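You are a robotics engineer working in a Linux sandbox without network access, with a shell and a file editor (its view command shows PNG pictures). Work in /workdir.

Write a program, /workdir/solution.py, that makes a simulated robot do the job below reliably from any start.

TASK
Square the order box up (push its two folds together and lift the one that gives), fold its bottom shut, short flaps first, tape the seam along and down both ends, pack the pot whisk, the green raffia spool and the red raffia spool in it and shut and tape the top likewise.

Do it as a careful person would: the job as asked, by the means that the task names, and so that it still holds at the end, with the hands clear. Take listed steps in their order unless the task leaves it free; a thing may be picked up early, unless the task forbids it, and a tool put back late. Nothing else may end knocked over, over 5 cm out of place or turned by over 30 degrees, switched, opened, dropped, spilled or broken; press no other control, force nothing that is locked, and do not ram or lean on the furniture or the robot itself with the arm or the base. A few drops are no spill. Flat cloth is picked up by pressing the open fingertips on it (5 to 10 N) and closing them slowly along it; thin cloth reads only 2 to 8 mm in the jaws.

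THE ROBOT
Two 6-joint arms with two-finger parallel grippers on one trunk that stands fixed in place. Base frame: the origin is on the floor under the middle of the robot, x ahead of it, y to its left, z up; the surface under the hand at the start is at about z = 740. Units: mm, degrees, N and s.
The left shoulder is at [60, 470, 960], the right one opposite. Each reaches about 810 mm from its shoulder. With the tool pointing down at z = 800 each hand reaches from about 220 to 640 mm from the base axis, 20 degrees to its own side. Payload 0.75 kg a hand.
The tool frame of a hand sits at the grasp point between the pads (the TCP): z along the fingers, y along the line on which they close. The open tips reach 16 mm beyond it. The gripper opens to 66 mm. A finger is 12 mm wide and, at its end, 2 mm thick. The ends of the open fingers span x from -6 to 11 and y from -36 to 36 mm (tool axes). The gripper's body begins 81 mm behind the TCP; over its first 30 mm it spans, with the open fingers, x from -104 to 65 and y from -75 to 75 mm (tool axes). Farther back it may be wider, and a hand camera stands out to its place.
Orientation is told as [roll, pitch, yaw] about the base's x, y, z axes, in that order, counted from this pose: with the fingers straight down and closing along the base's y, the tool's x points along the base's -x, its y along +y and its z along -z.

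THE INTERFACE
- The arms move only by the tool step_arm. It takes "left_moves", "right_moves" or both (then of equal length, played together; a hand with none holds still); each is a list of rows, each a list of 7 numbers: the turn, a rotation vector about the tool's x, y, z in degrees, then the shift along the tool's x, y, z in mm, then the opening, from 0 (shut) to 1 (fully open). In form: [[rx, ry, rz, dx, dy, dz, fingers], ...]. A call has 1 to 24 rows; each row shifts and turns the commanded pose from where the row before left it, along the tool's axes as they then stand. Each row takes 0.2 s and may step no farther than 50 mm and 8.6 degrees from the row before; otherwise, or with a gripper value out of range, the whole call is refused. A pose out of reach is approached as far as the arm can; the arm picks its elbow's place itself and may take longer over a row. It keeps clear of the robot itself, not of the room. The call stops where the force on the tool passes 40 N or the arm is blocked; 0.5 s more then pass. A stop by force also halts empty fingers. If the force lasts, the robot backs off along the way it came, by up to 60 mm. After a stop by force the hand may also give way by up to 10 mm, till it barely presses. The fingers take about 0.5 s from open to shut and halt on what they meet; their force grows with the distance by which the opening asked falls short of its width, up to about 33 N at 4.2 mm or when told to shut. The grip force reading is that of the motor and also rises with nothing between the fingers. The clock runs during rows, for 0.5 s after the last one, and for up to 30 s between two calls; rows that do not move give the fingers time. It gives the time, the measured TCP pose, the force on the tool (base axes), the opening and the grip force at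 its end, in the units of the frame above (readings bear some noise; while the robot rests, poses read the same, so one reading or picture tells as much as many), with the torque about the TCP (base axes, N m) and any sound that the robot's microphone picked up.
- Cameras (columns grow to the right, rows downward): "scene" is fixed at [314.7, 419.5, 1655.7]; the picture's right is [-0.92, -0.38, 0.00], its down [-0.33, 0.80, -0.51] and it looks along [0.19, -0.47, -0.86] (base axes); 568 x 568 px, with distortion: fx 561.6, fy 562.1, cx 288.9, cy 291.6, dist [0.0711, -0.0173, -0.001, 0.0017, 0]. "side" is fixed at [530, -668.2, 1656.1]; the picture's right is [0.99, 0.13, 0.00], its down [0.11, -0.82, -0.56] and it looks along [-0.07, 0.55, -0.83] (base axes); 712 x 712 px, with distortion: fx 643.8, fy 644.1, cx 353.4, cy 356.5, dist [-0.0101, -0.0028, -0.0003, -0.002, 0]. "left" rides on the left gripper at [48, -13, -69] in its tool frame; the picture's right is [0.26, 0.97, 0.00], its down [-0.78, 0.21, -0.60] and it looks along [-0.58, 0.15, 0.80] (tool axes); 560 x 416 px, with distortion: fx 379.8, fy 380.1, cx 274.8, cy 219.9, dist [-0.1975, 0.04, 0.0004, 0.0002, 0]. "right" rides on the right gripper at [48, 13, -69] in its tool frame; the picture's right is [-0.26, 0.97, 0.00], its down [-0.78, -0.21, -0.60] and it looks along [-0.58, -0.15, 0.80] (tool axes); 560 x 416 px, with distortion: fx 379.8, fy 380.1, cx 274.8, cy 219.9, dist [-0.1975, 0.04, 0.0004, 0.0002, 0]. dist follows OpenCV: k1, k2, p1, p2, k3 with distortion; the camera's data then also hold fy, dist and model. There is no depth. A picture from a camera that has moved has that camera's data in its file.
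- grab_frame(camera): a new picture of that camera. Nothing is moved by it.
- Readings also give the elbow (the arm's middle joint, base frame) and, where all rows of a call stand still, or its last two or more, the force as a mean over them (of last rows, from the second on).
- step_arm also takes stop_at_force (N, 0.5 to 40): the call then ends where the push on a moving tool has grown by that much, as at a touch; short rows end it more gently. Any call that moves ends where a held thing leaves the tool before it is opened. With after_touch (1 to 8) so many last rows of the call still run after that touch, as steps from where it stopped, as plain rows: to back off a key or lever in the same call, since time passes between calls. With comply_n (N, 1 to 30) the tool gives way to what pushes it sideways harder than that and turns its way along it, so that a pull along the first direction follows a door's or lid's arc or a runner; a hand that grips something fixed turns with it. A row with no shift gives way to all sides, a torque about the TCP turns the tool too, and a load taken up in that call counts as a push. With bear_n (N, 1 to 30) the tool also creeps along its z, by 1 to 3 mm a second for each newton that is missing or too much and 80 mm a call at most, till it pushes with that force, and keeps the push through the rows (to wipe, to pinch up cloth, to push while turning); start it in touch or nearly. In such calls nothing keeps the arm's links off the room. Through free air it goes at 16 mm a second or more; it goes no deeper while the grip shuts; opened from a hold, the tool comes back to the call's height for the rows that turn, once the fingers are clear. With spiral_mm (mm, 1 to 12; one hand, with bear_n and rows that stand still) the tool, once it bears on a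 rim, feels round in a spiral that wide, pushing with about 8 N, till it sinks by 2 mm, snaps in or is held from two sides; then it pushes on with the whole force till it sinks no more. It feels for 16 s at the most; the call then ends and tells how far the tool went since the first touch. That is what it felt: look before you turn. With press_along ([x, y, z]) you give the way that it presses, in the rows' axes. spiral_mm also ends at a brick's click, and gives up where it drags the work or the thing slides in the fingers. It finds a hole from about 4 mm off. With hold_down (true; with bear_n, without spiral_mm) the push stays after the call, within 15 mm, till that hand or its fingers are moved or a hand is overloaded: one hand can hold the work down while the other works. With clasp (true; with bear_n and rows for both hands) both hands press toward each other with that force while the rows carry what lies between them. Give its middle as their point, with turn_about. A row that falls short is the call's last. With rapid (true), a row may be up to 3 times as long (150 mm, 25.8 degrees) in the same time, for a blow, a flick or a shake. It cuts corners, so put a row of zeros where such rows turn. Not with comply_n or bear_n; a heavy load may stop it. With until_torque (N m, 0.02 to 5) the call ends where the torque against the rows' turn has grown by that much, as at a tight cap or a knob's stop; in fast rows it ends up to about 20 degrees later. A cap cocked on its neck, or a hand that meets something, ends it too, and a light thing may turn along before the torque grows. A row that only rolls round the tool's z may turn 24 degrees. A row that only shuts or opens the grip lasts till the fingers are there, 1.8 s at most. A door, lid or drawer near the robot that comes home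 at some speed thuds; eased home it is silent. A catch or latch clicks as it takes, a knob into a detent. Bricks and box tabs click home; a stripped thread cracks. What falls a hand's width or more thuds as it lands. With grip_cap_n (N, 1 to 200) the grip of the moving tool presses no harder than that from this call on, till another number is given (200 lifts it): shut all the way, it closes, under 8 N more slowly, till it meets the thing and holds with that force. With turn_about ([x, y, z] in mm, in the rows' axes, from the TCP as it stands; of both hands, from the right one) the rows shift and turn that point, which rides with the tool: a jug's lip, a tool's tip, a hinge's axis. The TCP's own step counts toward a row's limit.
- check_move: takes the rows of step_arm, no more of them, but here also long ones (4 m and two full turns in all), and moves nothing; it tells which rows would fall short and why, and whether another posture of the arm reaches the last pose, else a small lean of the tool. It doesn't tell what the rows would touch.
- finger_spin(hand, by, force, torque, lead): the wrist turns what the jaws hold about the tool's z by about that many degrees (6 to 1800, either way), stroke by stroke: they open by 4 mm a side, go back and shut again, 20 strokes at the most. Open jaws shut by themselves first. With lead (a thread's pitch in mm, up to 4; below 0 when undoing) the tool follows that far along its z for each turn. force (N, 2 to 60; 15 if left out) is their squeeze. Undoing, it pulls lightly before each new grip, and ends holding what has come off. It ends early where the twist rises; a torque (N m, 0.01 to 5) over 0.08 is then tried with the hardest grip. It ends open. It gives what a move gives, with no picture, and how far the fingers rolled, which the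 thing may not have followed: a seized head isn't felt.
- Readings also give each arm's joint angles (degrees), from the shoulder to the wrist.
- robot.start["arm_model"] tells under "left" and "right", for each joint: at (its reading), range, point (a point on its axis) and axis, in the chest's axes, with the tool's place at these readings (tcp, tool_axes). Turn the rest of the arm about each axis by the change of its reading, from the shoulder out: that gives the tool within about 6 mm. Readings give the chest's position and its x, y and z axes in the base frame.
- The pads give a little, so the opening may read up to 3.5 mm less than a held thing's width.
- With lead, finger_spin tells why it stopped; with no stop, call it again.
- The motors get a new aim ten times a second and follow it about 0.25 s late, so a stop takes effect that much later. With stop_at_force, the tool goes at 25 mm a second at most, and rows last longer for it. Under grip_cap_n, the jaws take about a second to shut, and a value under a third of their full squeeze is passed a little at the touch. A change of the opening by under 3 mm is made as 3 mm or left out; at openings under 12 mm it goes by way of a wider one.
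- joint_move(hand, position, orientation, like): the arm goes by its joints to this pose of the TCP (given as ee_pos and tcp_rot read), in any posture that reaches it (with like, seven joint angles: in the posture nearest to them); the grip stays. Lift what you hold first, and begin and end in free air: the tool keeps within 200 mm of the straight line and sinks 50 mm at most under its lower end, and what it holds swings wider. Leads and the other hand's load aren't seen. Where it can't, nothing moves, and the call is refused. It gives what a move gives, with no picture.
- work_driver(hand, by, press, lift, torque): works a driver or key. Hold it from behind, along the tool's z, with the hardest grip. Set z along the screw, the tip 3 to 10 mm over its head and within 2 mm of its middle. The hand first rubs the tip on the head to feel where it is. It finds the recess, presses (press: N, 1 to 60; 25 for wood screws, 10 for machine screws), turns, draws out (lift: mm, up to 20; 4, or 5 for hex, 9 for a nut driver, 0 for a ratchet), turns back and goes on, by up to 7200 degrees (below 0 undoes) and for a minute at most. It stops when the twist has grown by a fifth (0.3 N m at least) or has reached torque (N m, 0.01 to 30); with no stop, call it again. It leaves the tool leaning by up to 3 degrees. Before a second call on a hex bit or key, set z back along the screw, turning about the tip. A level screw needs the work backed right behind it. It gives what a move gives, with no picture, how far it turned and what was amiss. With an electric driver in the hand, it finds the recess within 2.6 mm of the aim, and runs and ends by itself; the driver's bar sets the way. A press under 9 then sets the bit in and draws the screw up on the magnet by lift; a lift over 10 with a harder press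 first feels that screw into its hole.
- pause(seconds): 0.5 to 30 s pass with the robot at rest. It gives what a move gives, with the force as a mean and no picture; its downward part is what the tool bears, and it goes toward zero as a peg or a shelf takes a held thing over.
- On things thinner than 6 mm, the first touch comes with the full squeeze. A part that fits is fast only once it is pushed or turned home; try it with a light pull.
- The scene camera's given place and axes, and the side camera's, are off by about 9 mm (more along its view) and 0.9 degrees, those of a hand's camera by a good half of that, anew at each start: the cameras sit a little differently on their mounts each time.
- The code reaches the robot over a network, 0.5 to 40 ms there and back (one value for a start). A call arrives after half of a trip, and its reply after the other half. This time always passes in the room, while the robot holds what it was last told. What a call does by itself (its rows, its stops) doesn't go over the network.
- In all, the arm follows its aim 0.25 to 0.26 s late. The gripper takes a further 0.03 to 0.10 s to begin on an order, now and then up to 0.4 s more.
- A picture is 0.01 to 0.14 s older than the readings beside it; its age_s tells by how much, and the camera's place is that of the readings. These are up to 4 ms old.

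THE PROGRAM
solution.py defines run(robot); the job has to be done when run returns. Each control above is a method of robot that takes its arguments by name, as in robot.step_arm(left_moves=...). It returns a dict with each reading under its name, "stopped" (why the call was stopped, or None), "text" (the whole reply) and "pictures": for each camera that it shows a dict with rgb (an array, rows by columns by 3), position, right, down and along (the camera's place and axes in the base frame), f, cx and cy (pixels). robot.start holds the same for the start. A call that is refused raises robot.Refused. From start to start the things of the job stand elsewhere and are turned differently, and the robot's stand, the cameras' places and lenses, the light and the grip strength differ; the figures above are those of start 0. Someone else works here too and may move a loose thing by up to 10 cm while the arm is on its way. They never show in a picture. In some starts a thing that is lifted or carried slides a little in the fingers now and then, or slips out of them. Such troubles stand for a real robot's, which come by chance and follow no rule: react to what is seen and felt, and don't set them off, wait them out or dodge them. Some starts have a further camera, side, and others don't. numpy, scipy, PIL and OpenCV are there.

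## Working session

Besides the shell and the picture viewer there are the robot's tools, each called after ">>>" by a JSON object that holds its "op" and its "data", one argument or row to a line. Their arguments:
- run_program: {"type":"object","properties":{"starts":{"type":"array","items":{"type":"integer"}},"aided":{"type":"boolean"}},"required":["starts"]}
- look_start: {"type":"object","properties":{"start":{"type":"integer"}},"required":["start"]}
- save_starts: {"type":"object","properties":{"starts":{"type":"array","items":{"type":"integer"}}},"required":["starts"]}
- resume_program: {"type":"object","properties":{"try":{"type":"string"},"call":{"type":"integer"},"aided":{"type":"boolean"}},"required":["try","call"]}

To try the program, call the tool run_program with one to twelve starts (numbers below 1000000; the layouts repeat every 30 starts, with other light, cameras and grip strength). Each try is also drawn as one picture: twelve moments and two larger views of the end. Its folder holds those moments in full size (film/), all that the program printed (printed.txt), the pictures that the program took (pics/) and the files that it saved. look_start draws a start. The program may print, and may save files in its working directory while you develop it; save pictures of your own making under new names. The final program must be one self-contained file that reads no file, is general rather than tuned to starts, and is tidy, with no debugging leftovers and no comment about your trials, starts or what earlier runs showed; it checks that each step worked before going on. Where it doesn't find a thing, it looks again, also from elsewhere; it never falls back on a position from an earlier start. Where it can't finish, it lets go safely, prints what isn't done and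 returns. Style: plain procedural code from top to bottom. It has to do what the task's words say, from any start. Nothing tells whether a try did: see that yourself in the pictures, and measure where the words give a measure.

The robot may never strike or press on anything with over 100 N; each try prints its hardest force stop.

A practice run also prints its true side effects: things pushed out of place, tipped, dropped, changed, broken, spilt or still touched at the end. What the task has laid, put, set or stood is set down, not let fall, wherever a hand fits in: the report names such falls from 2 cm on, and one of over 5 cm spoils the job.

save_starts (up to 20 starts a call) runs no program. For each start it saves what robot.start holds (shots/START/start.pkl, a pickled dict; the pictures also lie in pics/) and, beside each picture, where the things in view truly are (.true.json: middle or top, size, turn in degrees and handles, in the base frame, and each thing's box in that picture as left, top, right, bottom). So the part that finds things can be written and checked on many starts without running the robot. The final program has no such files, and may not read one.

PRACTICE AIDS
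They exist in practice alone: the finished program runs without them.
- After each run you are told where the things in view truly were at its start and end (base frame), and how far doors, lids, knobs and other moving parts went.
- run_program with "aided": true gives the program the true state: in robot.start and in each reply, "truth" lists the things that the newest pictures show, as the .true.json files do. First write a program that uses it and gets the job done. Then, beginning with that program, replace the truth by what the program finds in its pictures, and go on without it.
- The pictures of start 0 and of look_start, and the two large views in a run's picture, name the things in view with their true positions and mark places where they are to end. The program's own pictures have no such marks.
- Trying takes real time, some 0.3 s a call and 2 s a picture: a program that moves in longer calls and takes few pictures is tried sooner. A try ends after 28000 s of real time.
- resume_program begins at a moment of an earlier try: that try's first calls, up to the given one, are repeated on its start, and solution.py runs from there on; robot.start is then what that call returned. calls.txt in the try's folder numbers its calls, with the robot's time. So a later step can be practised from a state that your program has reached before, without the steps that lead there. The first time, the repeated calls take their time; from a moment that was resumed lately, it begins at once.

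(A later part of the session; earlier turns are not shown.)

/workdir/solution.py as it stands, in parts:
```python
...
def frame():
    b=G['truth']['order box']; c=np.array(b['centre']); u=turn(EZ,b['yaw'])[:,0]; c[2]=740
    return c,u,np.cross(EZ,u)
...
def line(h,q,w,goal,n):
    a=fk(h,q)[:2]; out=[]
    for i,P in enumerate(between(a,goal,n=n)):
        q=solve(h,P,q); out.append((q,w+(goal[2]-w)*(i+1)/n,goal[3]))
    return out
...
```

```bash
cd /workdir; mkdir -p old; cp lib*.py s_*.py e1.py old/; cat > core.py <<'E'
"""Squares up the order box, shuts and tapes its bottom, packs it, and shuts and tapes its top.

Units are mm, degrees and N. Places are in the robot's base frame.
"""
import cv2
import numpy as np
from scipy import ndimage
from scipy.optimize import least_squares
from scipy.spatial.transform import Rotation

HANDS = ("left", "right")
X, Y, Z = np.eye(3)
ZERO = np.zeros(3)
TABLE = 740.0

# The arms: six joints each, from the shoulder to the wrist.
SHOULDER = {"left": np.array([60.0, 470, 960]), "right": np.array([60.0, -470, 960])}
MIRROR = {"left": -1, "right": 1}
LOWEST = np.array([-173, -102, 4, -173, -103, -173])
HIGHEST = np.array([173, 69, 176, 173, 124, 173])
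STIFFNESS = np.array([1.2, 5.5, 5.0, 1.2, 1.7, 1.2])  # N m per degree
WRIST = 199.7
TIP = np.array([0, 0, 16.0])
DOWN = np.diag([-1.0, 1, -1])

arm = {}    # per hand: the pose last commanded and what it was meant to achieve
state = {}  # the robot, its latest reply and what is known of the things


class Trouble(Exception):
    """A step could not be done."""


# ---------------------------------------------------------------- geometry

def vec(*parts):
    return np.array(parts, float)


def unit(v):
    return np.asarray(v, float) / np.linalg.norm(v)


def sin(degrees):
    return np.sin(np.radians(degrees))


def cos(degrees):
    return np.cos(np.radians(degrees))


def wrap(degrees, period=360):
    return (degrees + period / 2) % period - period / 2


def heading(degrees):
    return vec(cos(degrees), sin(degrees), 0)


def bearing(v):
    return np.degrees(np.arctan2(v[1], v[0]))


def spin(v):
    """The rotation matrix of a rotation vector."""
    return Rotation.from_rotvec(v, degrees=True).as_matrix()


def rotvec(R):
    return Rotation.from_matrix(R).as_rotvec(degrees=True)


def axes(z, x):
    """Axes with this z, and with x as near to the given one as can be."""
    z = unit(z)
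    x = unit(x - z * (x @ z))
    return np.column_stack([x, np.cross(z, x), z])


def leaning(toward, degrees, x=None):
    """A tool that points down with its wrist leaning that way; its camera is on the side x."""
    return axes(-Z * cos(degrees) - toward * sin(degrees), toward if x is None else x)


def forward(hand, q):
    """The tool's place and axes at these joint angles."""
    side = MIRROR[hand]
    R = spin(Z * side * q[0]) @ spin(Y * q[1])
    p = SHOULDER[hand] + R @ vec(60, 0, 300)
    R = R @ spin(Y * q[2])
    p = p + R[:, 2] * 300
    R = R @ spin(Z * side * q[3]) @ spin(Y * q[4]) @ spin(Z * side * q[5])
    return p + R[:, 2] * WRIST, R


def stretch(hand, p, R):
    """The distance from the shoulder to the wrist; the arm is straight at 606."""
    return np.linalg.norm(p - R[:, 2] * WRIST - SHOULDER[hand])


def inverse(hand, p, R, near):
    """The joint angles for a pose, in the posture nearest to the given one."""
    w = p - R[:, 2] * WRIST - SHOULDER[hand]
    far, upper, side = np.linalg.norm(w), np.hypot(60, 300), MIRROR[hand]
    if far > 612:
        raise Trouble(f"{np.round(p)} is out of the {hand} hand's reach")
    far = min(far, 604)
    slope = np.degrees(np.arctan2(np.hypot(w[0], w[1]), w[2]))
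    lift = slope - np.degrees(np.arccos((upper ** 2 + far ** 2 - 9e4) / (2 * upper * far))) - 11.31
    fore = slope + np.degrees(np.arccos((9e4 + far ** 2 - upper ** 2) / (600 * far)))
    M = (spin(Z * bearing(w)) @ spin(Y * fore)).T @ R
    roll, twist = bearing(M[:, 2]), bearing((-M[2, 0], M[2, 1]))
    bend = np.degrees(np.arccos(np.clip(M[2, 2], -1, 1)))
    both = [vec(side * bearing(w), lift, fore - lift, side * wrap(roll + flip), bend * cos(flip),
                side * wrap(twist + flip)) for flip in (0, 180)]
    return min(both, key=lambda q: np.abs(q - near)[3:].sum() + 3 * max(0, abs(q[3]) - 115))


def jacobian(hand, q):
    p, R = forward(hand, q)
    moved = [forward(hand, q + step) for step in np.eye(6) * 0.01]
    return np.array([np.r_[(p2 - p) / 1000, np.radians(rotvec(R2 @ R.T))] for p2, R2 in moved]).T / np.radians(0.01)


# ---------------------------------------------------------------- moving soft arms

def call(control, **arguments):
    reply = getattr(state["robot"], control)(**arguments)
    if "time_s" in reply:
        state["reply"] = reply
    state["heard"] += [line[6:].strip() for line in reply["text"].splitlines() if line.startswith("heard:")]
    return reply


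def pose(hand):
    """The tool's measured place and axes."""
    reply = state["reply"]
    return vec(*reply[hand + "_ee_pos"]), Rotation.from_euler("xyz", reply[hand + "_tcp_rot"], True).as_matrix() @ DOWN


def fingertip(hand):
    p, R = pose(hand)
    return p + R @ TIP


def gap(hand):
    return state["reply"][hand + "_grip_width"]


def joints(hand):
    return inverse(hand, *pose(hand), np.delete(state["reply"][hand + "_joint angles"], 2))


def aim(point, R, push=ZERO, at=TIP, grip=None, loads=()):
    """A waypoint: the tool's point `at` is at `point` and pushes with `push`, while it also bears `loads`."""
    wrench = sum(np.r_[force, np.cross(R @ where / 1000, force)] for force, where in ((push, at), *loads))
    return {"p": point - R @ at, "R": R, "wrench": wrench, "grip": grip}


def aimed(hand, shift=ZERO, grip=None):
    """A waypoint, without any push, where the hand is now meant to be or that far from there."""
    p, R = forward(hand, arm[hand]["q"])
    return aim(p + shift, R, at=ZERO, grip=grip)


def forget(hand):
    """Takes the measured pose for the commanded one, as the robot does after a stop."""
    arm[hand].update(sent=pose(hand), q=joints(hand), wrench=np.zeros(6), slip=np.zeros(6))


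def command(hand, q, wrench, slip):
    """The pose to ask for, so that the joints reach q against their friction and a load."""
    p, R = forward(hand, q)
    out = np.hypot(*(p - R[:, 2] * WRIST - SHOULDER[hand])[:2]) / 1000
    lead = vec(0.08, 0.3 + 0.62 * out, 0.43, 0.18, 0.23, 0.16) * slip + vec(0, 0.35 - 1.3 * out, 0, 0, 0, 0)
    return forward(hand, q + lead + arm[hand]["trim"] + jacobian(hand, q).T @ wrench / STIFFNESS)


def leg(hand, start, goal, count, by_joints):
    """That many rows from one state of an arm to a waypoint."""
    p, R = forward(hand, start["q"])
    turn = rotvec(R.T @ goal["R"])
    end = inverse(hand, goal["p"], goal["R"], start["q"])
    rows = [start]
    for part in np.arange(1, count + 1) / count:
        last = rows[-1]
        if by_joints:
            q = start["q"] + (end - start["q"]) * part
        else:
            q = inverse(hand, p + (goal["p"] - p) * part, R @ spin(turn * part), last["q"])
        q = np.clip(q, LOWEST, HIGHEST)
        wrench = start["wrench"] + (goal["wrench"] - start["wrench"]) * part
        slip = np.clip(last["slip"] + (q - last["q"]) * 4, -1, 1)
        grip = last["grip"] if goal["grip"] is None else goal["grip"]
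        rows.append({"q": q, "wrench": wrench, "slip": slip, "grip": grip, "sent": command(hand, q, wrench, slip)})
    return rows[1:]


def steps(start, rows):
    """The rows as step_arm takes them."""
    out = []
    for before, row in zip([start] + rows, rows):
        (p, R), (p2, R2) = before["sent"], row["sent"]
        out.append([float(value) for value in (*rotvec(R.T @ R2), *(R.T @ (p2 - p)), row["grip"])])
    return out


def play(plan, **options):
    """Sends planned rows. False if the robot stopped on the way."""
    for first in range(0, len(next(iter(plan.values()))), 24):
        part = {hand: rows[first:first + 24] for hand, rows in plan.items()}
        reply = call("step_arm", **{hand + "_moves": steps(arm[hand], rows) for hand, rows in part.items()}, **options)
        for hand, rows in part.items():
            arm[hand].update(rows[-1])
        if reply["stopped"]:
            for hand in HANDS:
                forget(hand)
            return False
    return True


def move(step=30, turn=7, by_joints=False, **ways):
    """Takes one hand or both through their waypoints together, `step` mm and `turn` degrees a row at most."""
    ways = {hand: way if isinstance(way, list) else [way] for hand, way in ways.items()}
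    plan = {hand: [arm[hand]] for hand in ways}
    for index in range(max(map(len, ways.values()))):
        goals = {hand: way[min(index, len(way) - 1)] for hand, way in ways.items()}
        count = 1
        for _ in range(8):
            legs = {hand: leg(hand, plan[hand][-1], goals[hand], count, by_joints) for hand in ways}
            rows = np.vstack([steps(plan[hand][-1], legs[hand]) for hand in ways])
            excess = max(np.linalg.norm(rows[:, :3], axis=1).max() / min(turn + 1.5, 8.4),
                         np.linalg.norm(rows[:, 3:6], axis=1).max() / min(step + 8, 48))
            if excess <= 1:
                break
            count = min(int(count * excess) + 1, 120)
        else:
            raise Trouble("no smooth way for the arm")
        for hand in ways:
            plan[hand] += legs[hand]
    return play({hand: rows[1:] for hand, rows in plan.items()})


def fingers(**openings):
    """Sets the opening of one hand or both, in mm, and waits for the fingers."""
    return play({hand: [{**arm[hand], "grip": min(width / 66, 1.0)}] for hand, width in openings.items()})


def settle(*hands):
    """In free air, trims the command till the hands are read where they are meant to be."""
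    for _ in range(3):
        plan = {}
        for hand in hands:
            own = arm[hand]
            miss = own["q"] - joints(hand)
            if np.linalg.norm(forward(hand, own["q"])[0] - pose(hand)[0]) > 2 and np.abs(miss).max() < 4:
                own["trim"] = np.clip(own["trim"] + np.clip(miss, -1.2, 1.2), -2.5, 2.5)
                slip = np.clip(own["slip"] + miss * 4, -1, 1)
                plan[hand] = [{"slip": slip, "grip": own["grip"], "sent": command(hand, own["q"], own["wrench"], slip)}]
        if not plan:
            return
        play(plan)


def wake(robot):
    """Gives each arm a known command, a little above where it stands."""
    state.update(robot=robot, reply=robot.start, heard=[])
    for hand in HANDS:
        p, R = pose(hand)
        p = p + Z * 25
        call("joint_move", hand=hand, position=p.tolist(), like=state["reply"][hand + "_joint angles"],
             orientation=Rotation.from_matrix(R @ DOWN).as_euler("xyz", True).tolist())
        arm[hand] = {"grip": 1.0, "trim": np.zeros(6)}
        forget(hand)
        arm[hand]["sent"] = (p, R)


E
cat > dev.py <<'E'
# ---- dev only
import os, pickle, glob, sys
np.set_printoptions(precision=0, suppress=True, linewidth=200, formatter={'float':lambda x:'%.0f'%x})
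_log=open('log.txt','w') if 'runs' in os.getcwd() else None
_print=print
def print(*a):
    if _log: _log.write(' '.join(str(x) for x in a)+'\n'); _log.flush()
    else: _print(*a)
TR={}; D={'n':0}
_call=call
def note(r):
    for t in r.get('truth') or []: TR[t['name'].replace('order box ','')]=t
def call(control,**kw):
    r=_call(control,**kw); D['n']+=1; note(r)
    odd=[l for l in r['text'].split('\n') if not any(l.startswith(k) for k in('time_s','left_','right_','chest')) and 'joints allow' not in l and 'stops so far' not in l and l.strip()]
    if odd and control!='grab_frame': print('   #%d'%D['n'],' | '.join(odd)[:150])
    if control=='grab_frame' and r.get('truth'):
        os.makedirs('data',exist_ok=True); c=r['pictures'][kw['camera']]
        pickle.dump({'cam':c,'truth':dict(TR),'pose':{h:pose(h) for h in HANDS},'q':{h:joints(h) for h in HANDS},'tag':D.get('tag'),'name':kw['camera'],'state':{k:v for k,v in state.items() if k not in('robot','reply')}},open('data/%03d_%s.pkl'%(D['n'],kw['camera']),'wb'))
    return r
def snap(*cams):
    return [call('grab_frame',camera=c)['pictures'][c] for c in cams if c in state['robot'].start['pictures'] or c!='side']
def mark(tag):
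    r=state['reply']; os.makedirs('state',exist_ok=True); D['tag']=tag
    pickle.dump({'key':r['right_ee_pos']+r['left_ee_pos'],'arm':arm,'D':D,'TR':TR,'state':{k:v for k,v in state.items() if k not in('robot','reply')}},open('state/%.1f.pkl'%r['time_s'],'wb'))
    print('== MARK',tag,'call',D['n'],'t',r['time_s'])
def begin(robot):
    if robot.start['time_s']==0: note(robot.start); wake(robot); return None
    t=robot.start['time_s']; key=np.array(robot.start['right_ee_pos']+robot.start['left_ee_pos']); best=None
    for f in sorted(glob.glob('/workdir/runs/*/state/*.pkl')):
        d=abs(float(os.path.basename(f)[:-4])-t)
        if d<4:
            s=pickle.load(open(f,'rb')); e=np.abs(np.array(s['key'])-key).max()+d
            if 'arm' in s and e<16 and (best is None or e<=best[0]): best=(e,f,s)
    if not best: print('NO STATE'); raise SystemExit
    s=best[2]; arm.update(s['arm']); state.update(s['state'],robot=robot,reply=robot.start); D.update(s['D']); TR.update(s['TR']); note(robot.start)
    print('resumed',best[1][14:],D['tag'],'%.1f'%best[0]); return D['tag']
def err(tag='',*hs):
    print('#%d'%D['n'],tag,' | '.join('%s e%s F%s w%.0f q%s'%(h[0],pose(h)[0]-forward(h,arm[h]['q'])[0],np.array(state['reply'][h+'_force']),gap(h),joints(h)) for h in hs or HANDS))
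def tbox():
    """true box: middle of the walls, u (left to right), w (toward the bottom flaps), theta"""
    b=TR['order box']; c=np.array(b['centre']); f=TR['front bottom flap']
    piv=lambda n:np.array(TR[n]['pivot'])
    u=heading(b['yaw']); w=unit(piv('front bottom flap')-c); w=unit(w-u*(w@u)); n=np.cross(u,w); th=TR['left wall']['now']
    return c+73.25*(u*cos(th)+n*sin(th)),u,w,th
def tell(tag='',cams=('scene',)):
    snap(*cams); f=lambda n:'%d'%TR[n]['now'] if n in TR else '?'; C,u,w,th=tbox()
    print('  #%d'%D['n'],tag,'C',C,'yaw %.0f'%bearing(u),'w',w*100,'th %.0f'%th,'bot',*[f(n+' bottom flap') for n in('left','right','front','back')],'top',*[f(n+' top flap') for n in('left','right','front','back')])
def stages(robot,table,stop=None):
    tag=begin(robot); names=[n for n,_ in table]
    for n,f in table[names.index(tag)+1 if tag else 0:]:
        f(); mark(n)
        if n==stop: break

E
cat > mk <<'E'
#!/bin/bash
cd /workdir; cat core.py "$@" > solution.py; python3 -m py_compile solution.py
E
cat > steps.py <<'E'
# ---------------------------------------------------------------- the steps

def square_up(c, u, reach):
    """Pushes the folds of the flat box together, lifts the right one and carries it on to the angle `reach`."""
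    v = np.cross(Z, u)
    left_fold, crease = c - u * 138 - v * 10, c + u * 137 - v * 10
    stop = leaning(-u, 24, v)
    lifter = lambda lean: leaning(u, lean, -v)
    move(left=aim(left_fold - u * 18 + Z * 90, stop, grip=0), right=aim(crease + u * 172 + Z * 90, lifter(8), grip=0), by_joints=True)
    move(left=aim(left_fold - u * 18 + Z * 22, stop), right=aim(crease + u * 172 + Z * 22, lifter(8)), step=15)
    settle(*HANDS); err('above')
    move(left=aim(left_fold - u * 16 - Z * 9, stop), right=aim(crease + u * 168 - Z * 9, lifter(8)), step=6)
    floor = {hand: Z * (fingertip(hand)[2] - TABLE) for hand in HANDS}; err('table'); print(floor)
    left_fold, crease = left_fold + floor["left"], crease + floor["right"]

    def brace(force):
        return aim(left_fold - u * 3, stop, u * force - Z * 4)

    def edge(angle, along, inward, lean=8, below=0):
        out, onward = u * cos(angle) + Z * sin(angle), Z * cos(angle) - u * sin(angle)
        return aim(crease + out * 150 + Z * 2.5, lifter(lean), onward * along - out * inward, at=vec(0, 3 + 0.38 * below, 16 - below))

    move(left=[brace(0), brace(8), brace(19)], right=[edge(0, 0, 0), edge(0, 0, 8), edge(0, 0, 19)], step=5); tell('push'); err()
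    for angle, along, inward, lean, below in ((4, 2, 19, 8, 0), (12, 4, 17, 8, 0), (25, 4.5, 9, 8, 3), (40, 5, 5.5, 8, 8), (55, 5.5, 4, 4, 12), (70, 6, 6, -5, 15)):
        move(left=brace(along * sin(angle) + inward * cos(angle)), right=edge(angle, along, inward, lean, below), step=6); tell(angle); err()
    move(left=brace(8), right=edge(76, 6, 14, -15, 17), step=6); tell(76); err()
    move(left=[aim(left_fold - u * 20 + Z * 25, stop), aim(left_fold - u * 110 + Z * 170, stop)]); tell('left off'); err()
    for angle in (90, 105, 118, reach):
        move(right=edge(angle, 6, 14, -22, 18), step=6); tell(angle); err('', 'right')
    move(right=[edge(a, 0, 0, -22, 18) for a in (reach - 15, reach - 30, reach - 42)], step=8); tell('back')
    move(right=aimed("right", u * 40 + Z * 60)); tell('free')


E
cat > e1.py <<'E'
def sq():
    b=TR['order box']; c=np.array(b['centre']); c[2]=740; square_up(c,heading(b['yaw']),130)
def run(robot):
    stages(robot,[('square',sq)])
E
./mk steps.py dev.py e1.py
```

```text
(no output)
```

```bash
cd /workdir; for r in 007 008 009 010; do echo == $r; sed -n '/^def run/,$p' runs/${r}_start10/solution.py | cut -c1-190 | head -14; done
```

```text
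== 007
def run(robot):
    begin(robot)
    c,u,v=frame()
    lf=c-u*137.5; hinge=c+u*137.5; rf=c+u*287
    RL=aimx(u*0.2-EZ,u); RR=aimy(u*0.0-EZ,v)
    both(tip(lf-u*15+EZ*40,RL),tip(rf+u*20+EZ*40,RR)); say('a',*HANDS)
    for h in HANDS:
        go(h,at(h)-EZ*25);go(h,at(h)-EZ*25,stop_at_force=8); say('touch',h)
    shift(u*8-EZ*12,-u*14+EZ*4)
    for i in range(9):
        ok=shift(u*6,-u*8,step=4); say('push',*HANDS); snap('right'); box()
        if not ok: break
    snap('left','side','scene')
== 008
def run(robot):
    begin(robot)
    c,u,v=frame()
    lf=c-u*137.5; hinge=c+u*137.5; rf=c+u*287
    RL=aimx(u*0.2-EZ,u); RR=aimy(u*0.0-EZ,v)
    jgo(left=tip(lf-u*15+EZ*80,RL),right=tip(rf+u*20+EZ*80,RR));shift(-EZ*40,-EZ*40); say('a',*HANDS)
    for h in HANDS:
        go(h,at(h)-EZ*25);go(h,at(h)-EZ*25,stop_at_force=8); say('touch',h)
    shift(u*8-EZ*12,-u*14+EZ*4)
    for i in range(9):
        ok=shift(u*6,-u*8,step=4); say('push',*HANDS); snap('right'); box()
        if not ok: break
    snap('left','side','scene')
== 009
def run(robot):
    begin(robot)
    c,u,v=frame()
    lf=c-u*137.5; hinge=c+u*137.5; rf=c+u*287
    RL=aimx(u*0.3-EZ,-u); RR=aimy(u*0.15-EZ,v)
    jgo(left=tip(lf-u*18+EZ*80,RL),right=tip(rf+u*20+EZ*80,RR));shift(-EZ*55,-EZ*55)
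    P={}
    for h in HANDS:
        go(h,at(h)-EZ*35,stop_at_force=8); say('touch',h); P[h]=pose(h)
    L=(P['left'][0]+u*12,RL); R=(P['right'][0]-u*14+EZ*2,RR)
    for F,up in((5,0),(10,0),(15,0),(15,8),(20,8),(20,16),(24,16),(24,25),(28,25),(28,35),(32,35)):
        ok=both(loaded('left',L,u*F-EZ*4),loaded('right',(R[0]+EZ*up,RR),-u*F+EZ*3),step=4); call('pause',seconds=1.5); say('push %d %d'%(F,up),*HANDS); snap('right'); box()
        if not ok: break
    snap('left','side','scene')
== 010
def run(robot):
    begin(robot)
    c,u,v=frame()
    L=pose('left'); p0,RR=pose('right'); L=(L[0],aimx(u*0.3-EZ,-u)); RR=aimy(u*0.15-EZ,v)
    def arc(a): return 149*(u*(np.cos(np.radians(a))-np.cos(np.radians(7)))+EZ*(np.sin(np.radians(a))-np.sin(np.radians(7))))
    for a,F in((12,18),(18,14),(25,10),(32,8),(40,7),(50,6)):
        d=unit(u*(275+149*np.cos(np.radians(a)))+EZ*149*np.sin(np.radians(a)))
        Rr=turn(v,(a-7)*0.6)@RR
        ok=both(loaded('left',L,d*F-EZ*6),loaded('right',tip(p0+RR[:,2]*16+arc(a),Rr),-d*F+EZ*2),step=6); say('push %d %d'%(a,F),*HANDS); snap('right'); box()
    snap('left','side')
    go('right',at('right')+u*70,step=10); snap('right'); box()
    call('pause',seconds=5);snap('right'); box()
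    go('left',at('left')+EZ*170-u*20); snap('left'); box()
    c,u,v=frame()
```

```bash
cd /workdir; sed -i 's/stop = leaning(-u, 24, v)/stop = leaning(-u, 24, -v)/' steps.py; ./mk steps.py dev.py e1.py
```

```text
(no output)
```

>>> {"op": "run_program", "data": {
  "starts": [7],
  "aided": true
}}

```text
start 7: the program ran to its end; ended at 31 s after 37 calls; force stops 0; side effects: none; picture: runs/032_start7/film.png
truly, at the start (base frame, mm): order box middle [418.0, -122.0, 742.0], turned -85.0 degrees; pot whisk middle [418.0, 147.0, 764.0], turned 85.0 degrees; order box inside top [364.0, -126.0, 818.0], turned -85.0 degrees; green raffia spool middle [327.0, 262.0, 768.0], turned 8.0 degrees; red raffia spool middle [539.0, 269.0, 768.0], turned 23.0 degrees; order box front bottom flap middle [320.0, -130.0, 742.0], turned to 0.0 degrees (shut 90.0, open 0.0); order box left bottom flap middle [318.0, -67.0, 748.0], turned to 0.0 degrees (shut 90.0, open 0.0); order box left wall middle [413.0, -59.0, 748.0], turned to 2.0 degrees (shut 90.0, open 0.0); order box back bottom flap middle [332.0, -279.0, 751.0], turned to 0.0 degrees (shut 90.0, open 0.0); order box back wall middle [430.0, -271.0, 751.0], turned to 178.0 degrees (shut 90.0, open 0.0); order box left top flap middle [507.0, -51.0, 748.0], turned to 0.0 degrees (shut 90.0, open 0.0); order box front top flap middle [517.0, -113.0, 742.0], turned to 0.0 degrees (shut 90.0, open 0.0); order box right bottom flap middle [341.0, -341.0, 744.0], turned to -0.0 degrees (shut 90.0, open 0.0); order box right wall middle [436.0, -334.0, 744.0], turned to 2.0 degrees (shut 90.0, open 0.0); order box back top flap middle [529.0, -263.0, 751.0], turned to 0.0 degrees (shut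 90.0, open 0.0); order box right top flap middle [530.0, -326.0, 744.0], turned to -0.0 degrees (shut 90.0, open 0.0)
truly, at the end (base frame, mm): order box middle [423.0, -91.0, 742.0], turned -83.0 degrees; pot whisk middle [418.0, 147.0, 764.0], turned 85.0 degrees; order box inside top [369.0, -98.0, 818.0], turned -83.0 degrees; green raffia spool middle [327.0, 262.0, 768.0], turned 8.0 degrees; red raffia spool middle [539.0, 269.0, 768.0], turned 23.0 degrees; order box right wall middle [450.0, -302.0, 744.0], turned to 2.0 degrees (shut 90.0, open 0.0); order box back wall middle [442.0, -240.0, 751.0], turned to 178.0 degrees (shut 90.0, open 0.0); order box right bottom flap middle [355.0, -314.0, 744.0], turned to 0.1 degrees (shut 90.0, open 0.0); order box back bottom flap middle [344.0, -252.0, 751.0], turned to 0.3 degrees (shut 90.0, open 0.0); order box left wall middle [416.0, -29.0, 748.0], turned to 2.0 degrees (shut 90.0, open 0.0); order box right top flap middle [544.0, -290.0, 744.0], turned to 0.1 degrees (shut 90.0, open 0.0); order box back top flap middle [540.0, -228.0, 751.0], turned to 0.3 degrees (shut 90.0, open 0.0); order box left bottom flap middle [322.0, -41.0, 748.0], turned to 0.0 degrees (shut 90.0, open 0.0); order box left top flap middle [510.0, -17.0, 748.0], turned to 0.0 degrees (shut 90.0, open 0.0); red tape gun middle [460.0, -536.0, 769.0], turned 4.0 degrees; order box front bottom flap middle [325.0, -103.0, 742.0], turned to 0.1 degrees (shut 90.0, open 0.0)
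truly, parts that move: order box front bottom flap turns from 90 (shut) to 0 (open) degrees: 0 at the start, 0 to 0.1 on the way, 0.1 at the end; order box left bottom flap turns from 90 (shut) to 0 (open) degrees: 0 at the start, 0 to 0 on the way, 0 at the end; order box left wall turns from 90 (shut) to 0 (open) degrees: 2 at the start, 2 to 2 on the way, 2 at the end; order box back bottom flap turns from 90 (shut) to 0 (open) degrees: 0 at the start, 0 to 0.3 on the way, 0.3 at the end; order box back wall turns from 90 (shut) to 0 (open) degrees: 178 at the start, 178 to 178 on the way, 178 at the end; order box left top flap turns from 90 (shut) to 0 (open) degrees: 0 at the start, 0 to 0 on the way, 0 at the end; order box front top flap turns from 90 (shut) to 0 (open) degrees: 0 at the start, 0 to 0 on the way, 0 at the end; order box right bottom flap turns from 90 (shut) to 0 (open) degrees: -0 at the start, -0 to 0.1 on the way, 0.1 at the end
```

```bash
cd /workdir; ./L 200
```

```text
/workdir/runs/032_start7/
#6 above l e[0 -0 1] F[-1 1 -7] w0 q[47 41 87 26 35 33] | r e[-2 -0 -0] F[1 0 -7] w0 q[1 26 114 12 42 -12]
#7 table l e[4 -0 6] F[-7 7 5] w0 q[47 45 86 28 32 30] | r e[1 -3 11] F[-8 -3 25] w0 q[2 29 114 13 38 -13]
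{'left': array([-0, -0, -3]), 'right': array([0, 0, 2])}
  #9 push C [422 -191 739] yaw -86 w [-100 -7 0] th 2 bot 0 0 0 0 top 0 0 0 0
#9  l e[-0 -2 3] F[-7 24 6] w0 q[48 46 83 26 34 33] | r e[-6 1 1] F[4 -20 -6] w0 q[5 28 115 13 39 -10]
  #11 4 C [422 -191 742] yaw -86 w [-100 -7 0] th 2 bot 0 0 0 0 top 0 0 0 0
#11  l e[-0 -2 3] F[-5 22 7] w0 q[48 46 83 26 34 33] | r e[-6 1 -1] F[3 -18 -6] w0 q[5 27 115 12 41 -9]
  #13 12 C [423 -190 749] yaw -86 w [-100 -7 0] th 2 bot 0 0 0 0 top 0 0 0 0
#13  l e[0 -5 5] F[-5 20 7] w0 q[48 46 83 27 34 33] | r e[-4 1 0] F[1 -18 -6] w0 q[5 24 114 12 44 -8]
  #15 25 C [419 -171 758] yaw -85 w [-100 -9 0] th 2 bot 0 0 0 0 top 0 0 0 0
#15  l e[-12 -20 11] F[-3 7 9] w0 q[50 46 82 27 34 34] | r e[-4 15 2] F[0 -4 -9] w0 q[8 19 114 11 48 -5]
  #17 40 C [422 -169 767] yaw -84 w [-99 -10 0] th 2 bot 0 0 0 0 top 0 0 0 0
#17  l e[-11 -19 13] F[-6 7 12] w0 q[50 46 82 27 34 33] | r e[-1 2 1] F[2 -6 -8] w0 q[10 16 112 10 52 -2]
  #19 55 C [423 -167 775] yaw -84 w [-99 -10 0] th 2 bot 0 0 0 0 top 0 0 0 0
#19  l e[-10 -18 15] F[-6 9 15] w0 q[50 45 82 27 34 34] | r e[2 -18 3] F[3 -13 -5] w0 q[13 14 109 4 56 8]
  #21 70 C [431 -161 781] yaw -83 w [-99 -12 0] th 2 bot 0 0 0 0 top 0 0 0 0
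#21  l e[-4 -13 16] F[-5 12 18] w0 q[49 45 82 26 35 34] | r e[12 -40 2] F[-7 -26 4] w0 q[20 15 104 -7 63 21]
   #22 stopped in row 2 (right hand): the arm was blocked (hand on something outside); the commanded pose is now the measured one
  #23 76 C [432 -164 739] yaw -83 w [-99 -12 0] th 2 bot 0 0 0 0 top 0 0 0 0
#23  l e[0 -0 -0] F[3 -3 0] w0 q[49 45 82 26 35 34] | r e[0 0 -0] F[11 5 -3] w0 q[22 18 102 -11 66 26]
  #25 left off C [432 -164 739] yaw -83 w [-99 -12 0] th 2 bot 0 0 0 0 top 0 0 0 0
#25  l e[5 -0 13] F[9 -9 -1] w0 q[39 15 99 23 50 31] | r e[-0 0 0] F[8 3 -3] w0 q[22 17 102 -11 66 26]
  #27 90 C [432 -164 739] yaw -83 w [-99 -12 0] th 2 bot 0 0 0 0 top 0 0 0 0
#27  r e[-8 14 5] F[-8 -7 -1] w0 q[40 23 92 -18 77 40]
  #29 105 C [432 -164 739] yaw -83 w [-99 -12 0] th 2 bot 0 0 0 0 top 0 0 0 0
#29  r e[-4 4 3] F[-7 -8 -0] w0 q[42 27 86 -18 80 43]
  #31 118 C [432 -164 739] yaw -83 w [-99 -12 0] th 2 bot 0 0 0 0 top 0 0 0 0
#31  r e[1 -6 2] F[-8 -8 0] w0 q[44 32 81 -17 82 45]
  #33 130 C [432 -164 739] yaw -83 w [-99 -12 0] th 2 bot 0 0 0 0 top 0 0 0 0
#33  r e[8 -13 3] F[-7 -9 0] w0 q[46 37 76 -17 83 47]
  #35 back C [432 -164 739] yaw -83 w [-99 -12 0] th 2 bot 0 0 0 0 top 0 0 0 0
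  #37 free C [432 -164 739] yaw -83 w [-99 -12 0] th 2 bot 0 0 0 0 top 0 0 0 0
== MARK square call 37 t 31.0
```

```bash
cd /workdir && ls && cat core.py
```

```text
L
Y
Z
__pycache__
core.py
dev.py
e1.py
lib0.py
lib1.py
lib2.py
mk
old
pics
runs
s_flaps.py
s_long.py
s_short.py
sheet.py
shots
solution.py
start0
steps.py
t1.py
truths.py
v
"""Squares up the order box, shuts and tapes its bottom, packs it, and shuts and tapes its top.

Units are mm, degrees and N. Places are in the robot's base frame.
"""
import cv2
import numpy as np
from scipy import ndimage
from scipy.optimize import least_squares
from scipy.spatial.transform import Rotation

HANDS = ("left", "right")
X, Y, Z = np.eye(3)
ZERO = np.zeros(3)
TABLE = 740.0

# The arms: six joints each, from the shoulder to the wrist.
SHOULDER = {"left": np.array([60.0, 470, 960]), "right": np.array([60.0, -470, 960])}
MIRROR = {"left": -1, "right": 1}
LOWEST = np.array([-173, -102, 4, -173, -103, -173])
HIGHEST = np.array([173, 69, 176, 173, 124, 173])
STIFFNESS = np.array([1.2, 5.5, 5.0, 1.2, 1.7, 1.2])  # N m per degree
WRIST = 199.7
TIP = np.array([0, 0, 16.0])
DOWN = np.diag([-1.0, 1, -1])

arm = {}    # per hand: the pose last commanded and what it was meant to achieve
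state = {}  # the robot, its latest reply and what is known of the things


class Trouble(Exception):
    """A step could not be done."""


# ---------------------------------------------------------------- geometry

def vec(*parts):
    return np.array(parts, float)


def unit(v):
    return np.asarray(v, float) / np.linalg.norm(v)


def sin(degrees):
    return np.sin(np.radians(degrees))


def cos(degrees):
    return np.cos(np.radians(degrees))


def wrap(degrees, period=360):
    return (degrees + period / 2) % period - period / 2


def heading(degrees):
    return vec(cos(degrees), sin(degrees), 0)


def bearing(v):
    return np.degrees(np.arctan2(v[1], v[0]))


def spin(v):
    """The rotation matrix of a rotation vector."""
    return Rotation.from_rotvec(v, degrees=True).as_matrix()


def rotvec(R):
    return Rotation.from_matrix(R).as_rotvec(degrees=True)


def axes(z, x):
    """Axes with this z, and with x as near to the given one as can be."""
    z = unit(z)
    x = unit(x - z * (x @ z))
    return np.column_stack([x, np.cross(z, x), z])


def leaning(toward, degrees, x=None):
    """A tool that points down with its wrist leaning that way; its camera is on the side x."""
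    return axes(-Z * cos(degrees) - toward * sin(degrees), toward if x is None else x)


def forward(hand, q):
    """The tool's place and axes at these joint angles."""
    side = MIRROR[hand]
    R = spin(Z * side * q[0]) @ spin(Y * q[1])
    p = SHOULDER[hand] + R @ vec(60, 0, 300)
    R = R @ spin(Y * q[2])
    p = p + R[:, 2] * 300
    R = R @ spin(Z * side * q[3]) @ spin(Y * q[4]) @ spin(Z * side * q[5])
    return p + R[:, 2] * WRIST, R


def stretch(hand, p, R):
    """The distance from the shoulder to the wrist; the arm is straight at 606."""
    return np.linalg.norm(p - R[:, 2] * WRIST - SHOULDER[hand])


def inverse(hand, p, R, near):
    """The joint angles for a pose, in the posture nearest to the given one."""
    w = p - R[:, 2] * WRIST - SHOULDER[hand]
    far, upper, side = np.linalg.norm(w), np.hypot(60, 300), MIRROR[hand]
    if far > 612:
        raise Trouble(f"{np.round(p)} is out of the {hand} hand's reach")
    far = min(far, 604)
    slope = np.degrees(np.arctan2(np.hypot(w[0], w[1]), w[2]))
    lift = slope - np.degrees(np.arccos((upper ** 2 + far ** 2 - 9e4) / (2 * upper * far))) - 11.31
    fore = slope + np.degrees(np.arccos((9e4 + far ** 2 - upper ** 2) / (600 * far)))
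    M = (spin(Z * bearing(w)) @ spin(Y * fore)).T @ R
    roll, twist = bearing(M[:, 2]), bearing((-M[2, 0], M[2, 1]))
    bend = np.degrees(np.arccos(np.clip(M[2, 2], -1, 1)))
    both = [vec(side * bearing(w), lift, fore - lift, side * wrap(roll + flip), bend * cos(flip),
                side * wrap(twist + flip)) for flip in (0, 180)]
    return min(both, key=lambda q: np.abs(q - near)[3:].sum() + 3 * max(0, abs(q[3]) - 115))


def jacobian(hand, q):
    p, R = forward(hand, q)
    moved = [forward(hand, q + step) for step in np.eye(6) * 0.01]
    return np.array([np.r_[(p2 - p) / 1000, np.radians(rotvec(R2 @ R.T))] for p2, R2 in moved]).T / np.radians(0.01)


# ---------------------------------------------------------------- moving soft arms

def call(control, **arguments):
    reply = getattr(state["robot"], control)(**arguments)
    if "time_s" in reply:
        state["reply"] = reply
    state["heard"] += [line[6:].strip() for line in reply["text"].splitlines() if line.startswith("heard:")]
    return reply


def pose(hand):
    """The tool's measured place and axes."""
    reply = state["reply"]
    return vec(*reply[hand + "_ee_pos"]), Rotation.from_euler("xyz", reply[hand + "_tcp_rot"], True).as_matrix() @ DOWN


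def fingertip(hand):
    p, R = pose(hand)
    return p + R @ TIP


def gap(hand):
    return state["reply"][hand + "_grip_width"]


def joints(hand):
    return inverse(hand, *pose(hand), np.delete(state["reply"][hand + "_joint angles"], 2))


def aim(point, R, push=ZERO, at=TIP, grip=None, loads=()):
    """A waypoint: the tool's point `at` is at `point` and pushes with `push`, while it also bears `loads`."""
    wrench = sum(np.r_[force, np.cross(R @ where / 1000, force)] for force, where in ((push, at), *loads))
    return {"p": point - R @ at, "R": R, "wrench": wrench, "grip": grip}


def aimed(hand, shift=ZERO, grip=None):
    """A waypoint, without any push, where the hand is now meant to be or that far from there."""
    p, R = forward(hand, arm[hand]["q"])
    return aim(p + shift, R, at=ZERO, grip=grip)


def forget(hand):
    """Takes the measured pose for the commanded one, as the robot does after a stop."""
    arm[hand].update(sent=pose(hand), q=joints(hand), wrench=np.zeros(6), slip=np.zeros(6))


def command(hand, q, wrench, slip):
    """The pose to ask for, so that the joints reach q against their friction and a load."""
    p, R = forward(hand, q)
    out = np.hypot(*(p - R[:, 2] * WRIST - SHOULDER[hand])[:2]) / 1000
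    lead = vec(0.08, 0.3 + 0.62 * out, 0.43, 0.18, 0.23, 0.16) * slip + vec(0, 0.35 - 1.3 * out, 0, 0, 0, 0)
    return forward(hand, q + lead + arm[hand]["trim"] + jacobian(hand, q).T @ wrench / STIFFNESS)


def leg(hand, start, goal, count, by_joints):
    """That many rows from one state of an arm to a waypoint."""
    p, R = forward(hand, start["q"])
    turn = rotvec(R.T @ goal["R"])
    end = inverse(hand, goal["p"], goal["R"], start["q"])
    rows = [start]
    for part in np.arange(1, count + 1) / count:
        last = rows[-1]
        if by_joints:
            q = start["q"] + (end - start["q"]) * part
        else:
            q = inverse(hand, p + (goal["p"] - p) * part, R @ spin(turn * part), last["q"])
        q = np.clip(q, LOWEST, HIGHEST)
        wrench = start["wrench"] + (goal["wrench"] - start["wrench"]) * part
        slip = np.clip(last["slip"] + (q - last["q"]) * 4, -1, 1)
        grip = last["grip"] if goal["grip"] is None else goal["grip"]
        rows.append({"q": q, "wrench": wrench, "slip": slip, "grip": grip, "sent": command(hand, q, wrench, slip)})
    return rows[1:]


def steps(start, rows):
    """The rows as step_arm takes them."""
    out = []
    for before, row in zip([start] + rows, rows):
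        (p, R), (p2, R2) = before["sent"], row["sent"]
        out.append([float(value) for value in (*rotvec(R.T @ R2), *(R.T @ (p2 - p)), row["grip"])])
    return out


def play(plan, **options):
    """Sends planned rows. False if the robot stopped on the way."""
    for first in range(0, len(next(iter(plan.values()))), 24):
        part = {hand: rows[first:first + 24] for hand, rows in plan.items()}
        reply = call("step_arm", **{hand + "_moves": steps(arm[hand], rows) for hand, rows in part.items()}, **options)
        for hand, rows in part.items():
            arm[hand].update(rows[-1])
        if reply["stopped"]:
            for hand in HANDS:
                forget(hand)
            return False
    return True


def move(step=30, turn=7, by_joints=False, **ways):
    """Takes one hand or both through their waypoints together, `step` mm and `turn` degrees a row at most."""
    ways = {hand: way if isinstance(way, list) else [way] for hand, way in ways.items()}
    plan = {hand: [arm[hand]] for hand in ways}
    for index in range(max(map(len, ways.values()))):
        goals = {hand: way[min(index, len(way) - 1)] for hand, way in ways.items()}
        count = 1
        for _ in range(8):
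            legs = {hand: leg(hand, plan[hand][-1], goals[hand], count, by_joints) for hand in ways}
            rows = np.vstack([steps(plan[hand][-1], legs[hand]) for hand in ways])
            excess = max(np.linalg.norm(rows[:, :3], axis=1).max() / min(turn + 1.5, 8.4),
                         np.linalg.norm(rows[:, 3:6], axis=1).max() / min(step + 8, 48))
            if excess <= 1:
                break
            count = min(int(count * excess) + 1, 120)
        else:
            raise Trouble("no smooth way for the arm")
        for hand in ways:
            plan[hand] += legs[hand]
    return play({hand: rows[1:] for hand, rows in plan.items()})


def fingers(**openings):
    """Sets the opening of one hand or both, in mm, and waits for the fingers."""
    return play({hand: [{**arm[hand], "grip": min(width / 66, 1.0)}] for hand, width in openings.items()})


def settle(*hands):
    """In free air, trims the command till the hands are read where they are meant to be."""
    for _ in range(3):
        plan = {}
        for hand in hands:
            own = arm[hand]
            miss = own["q"] - joints(hand)
            if np.linalg.norm(forward(hand, own["q"])[0] - pose(hand)[0]) > 2 and np.abs(miss).max() < 4:
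                own["trim"] = np.clip(own["trim"] + np.clip(miss, -1.2, 1.2), -2.5, 2.5)
                slip = np.clip(own["slip"] + miss * 4, -1, 1)
                plan[hand] = [{"slip": slip, "grip": own["grip"], "sent": command(hand, own["q"], own["wrench"], slip)}]
        if not plan:
            return
        play(plan)


def wake(robot):
    """Gives each arm a known command, a little above where it stands."""
    state.update(robot=robot, reply=robot.start, heard=[])
    for hand in HANDS:
        p, R = pose(hand)
        p = p + Z * 25
        call("joint_move", hand=hand, position=p.tolist(), like=state["reply"][hand + "_joint angles"],
             orientation=Rotation.from_matrix(R @ DOWN).as_euler("xyz", True).tolist())
        arm[hand] = {"grip": 1.0, "trim": np.zeros(6)}
        forget(hand)
        arm[hand]["sent"] = (p, R)
```

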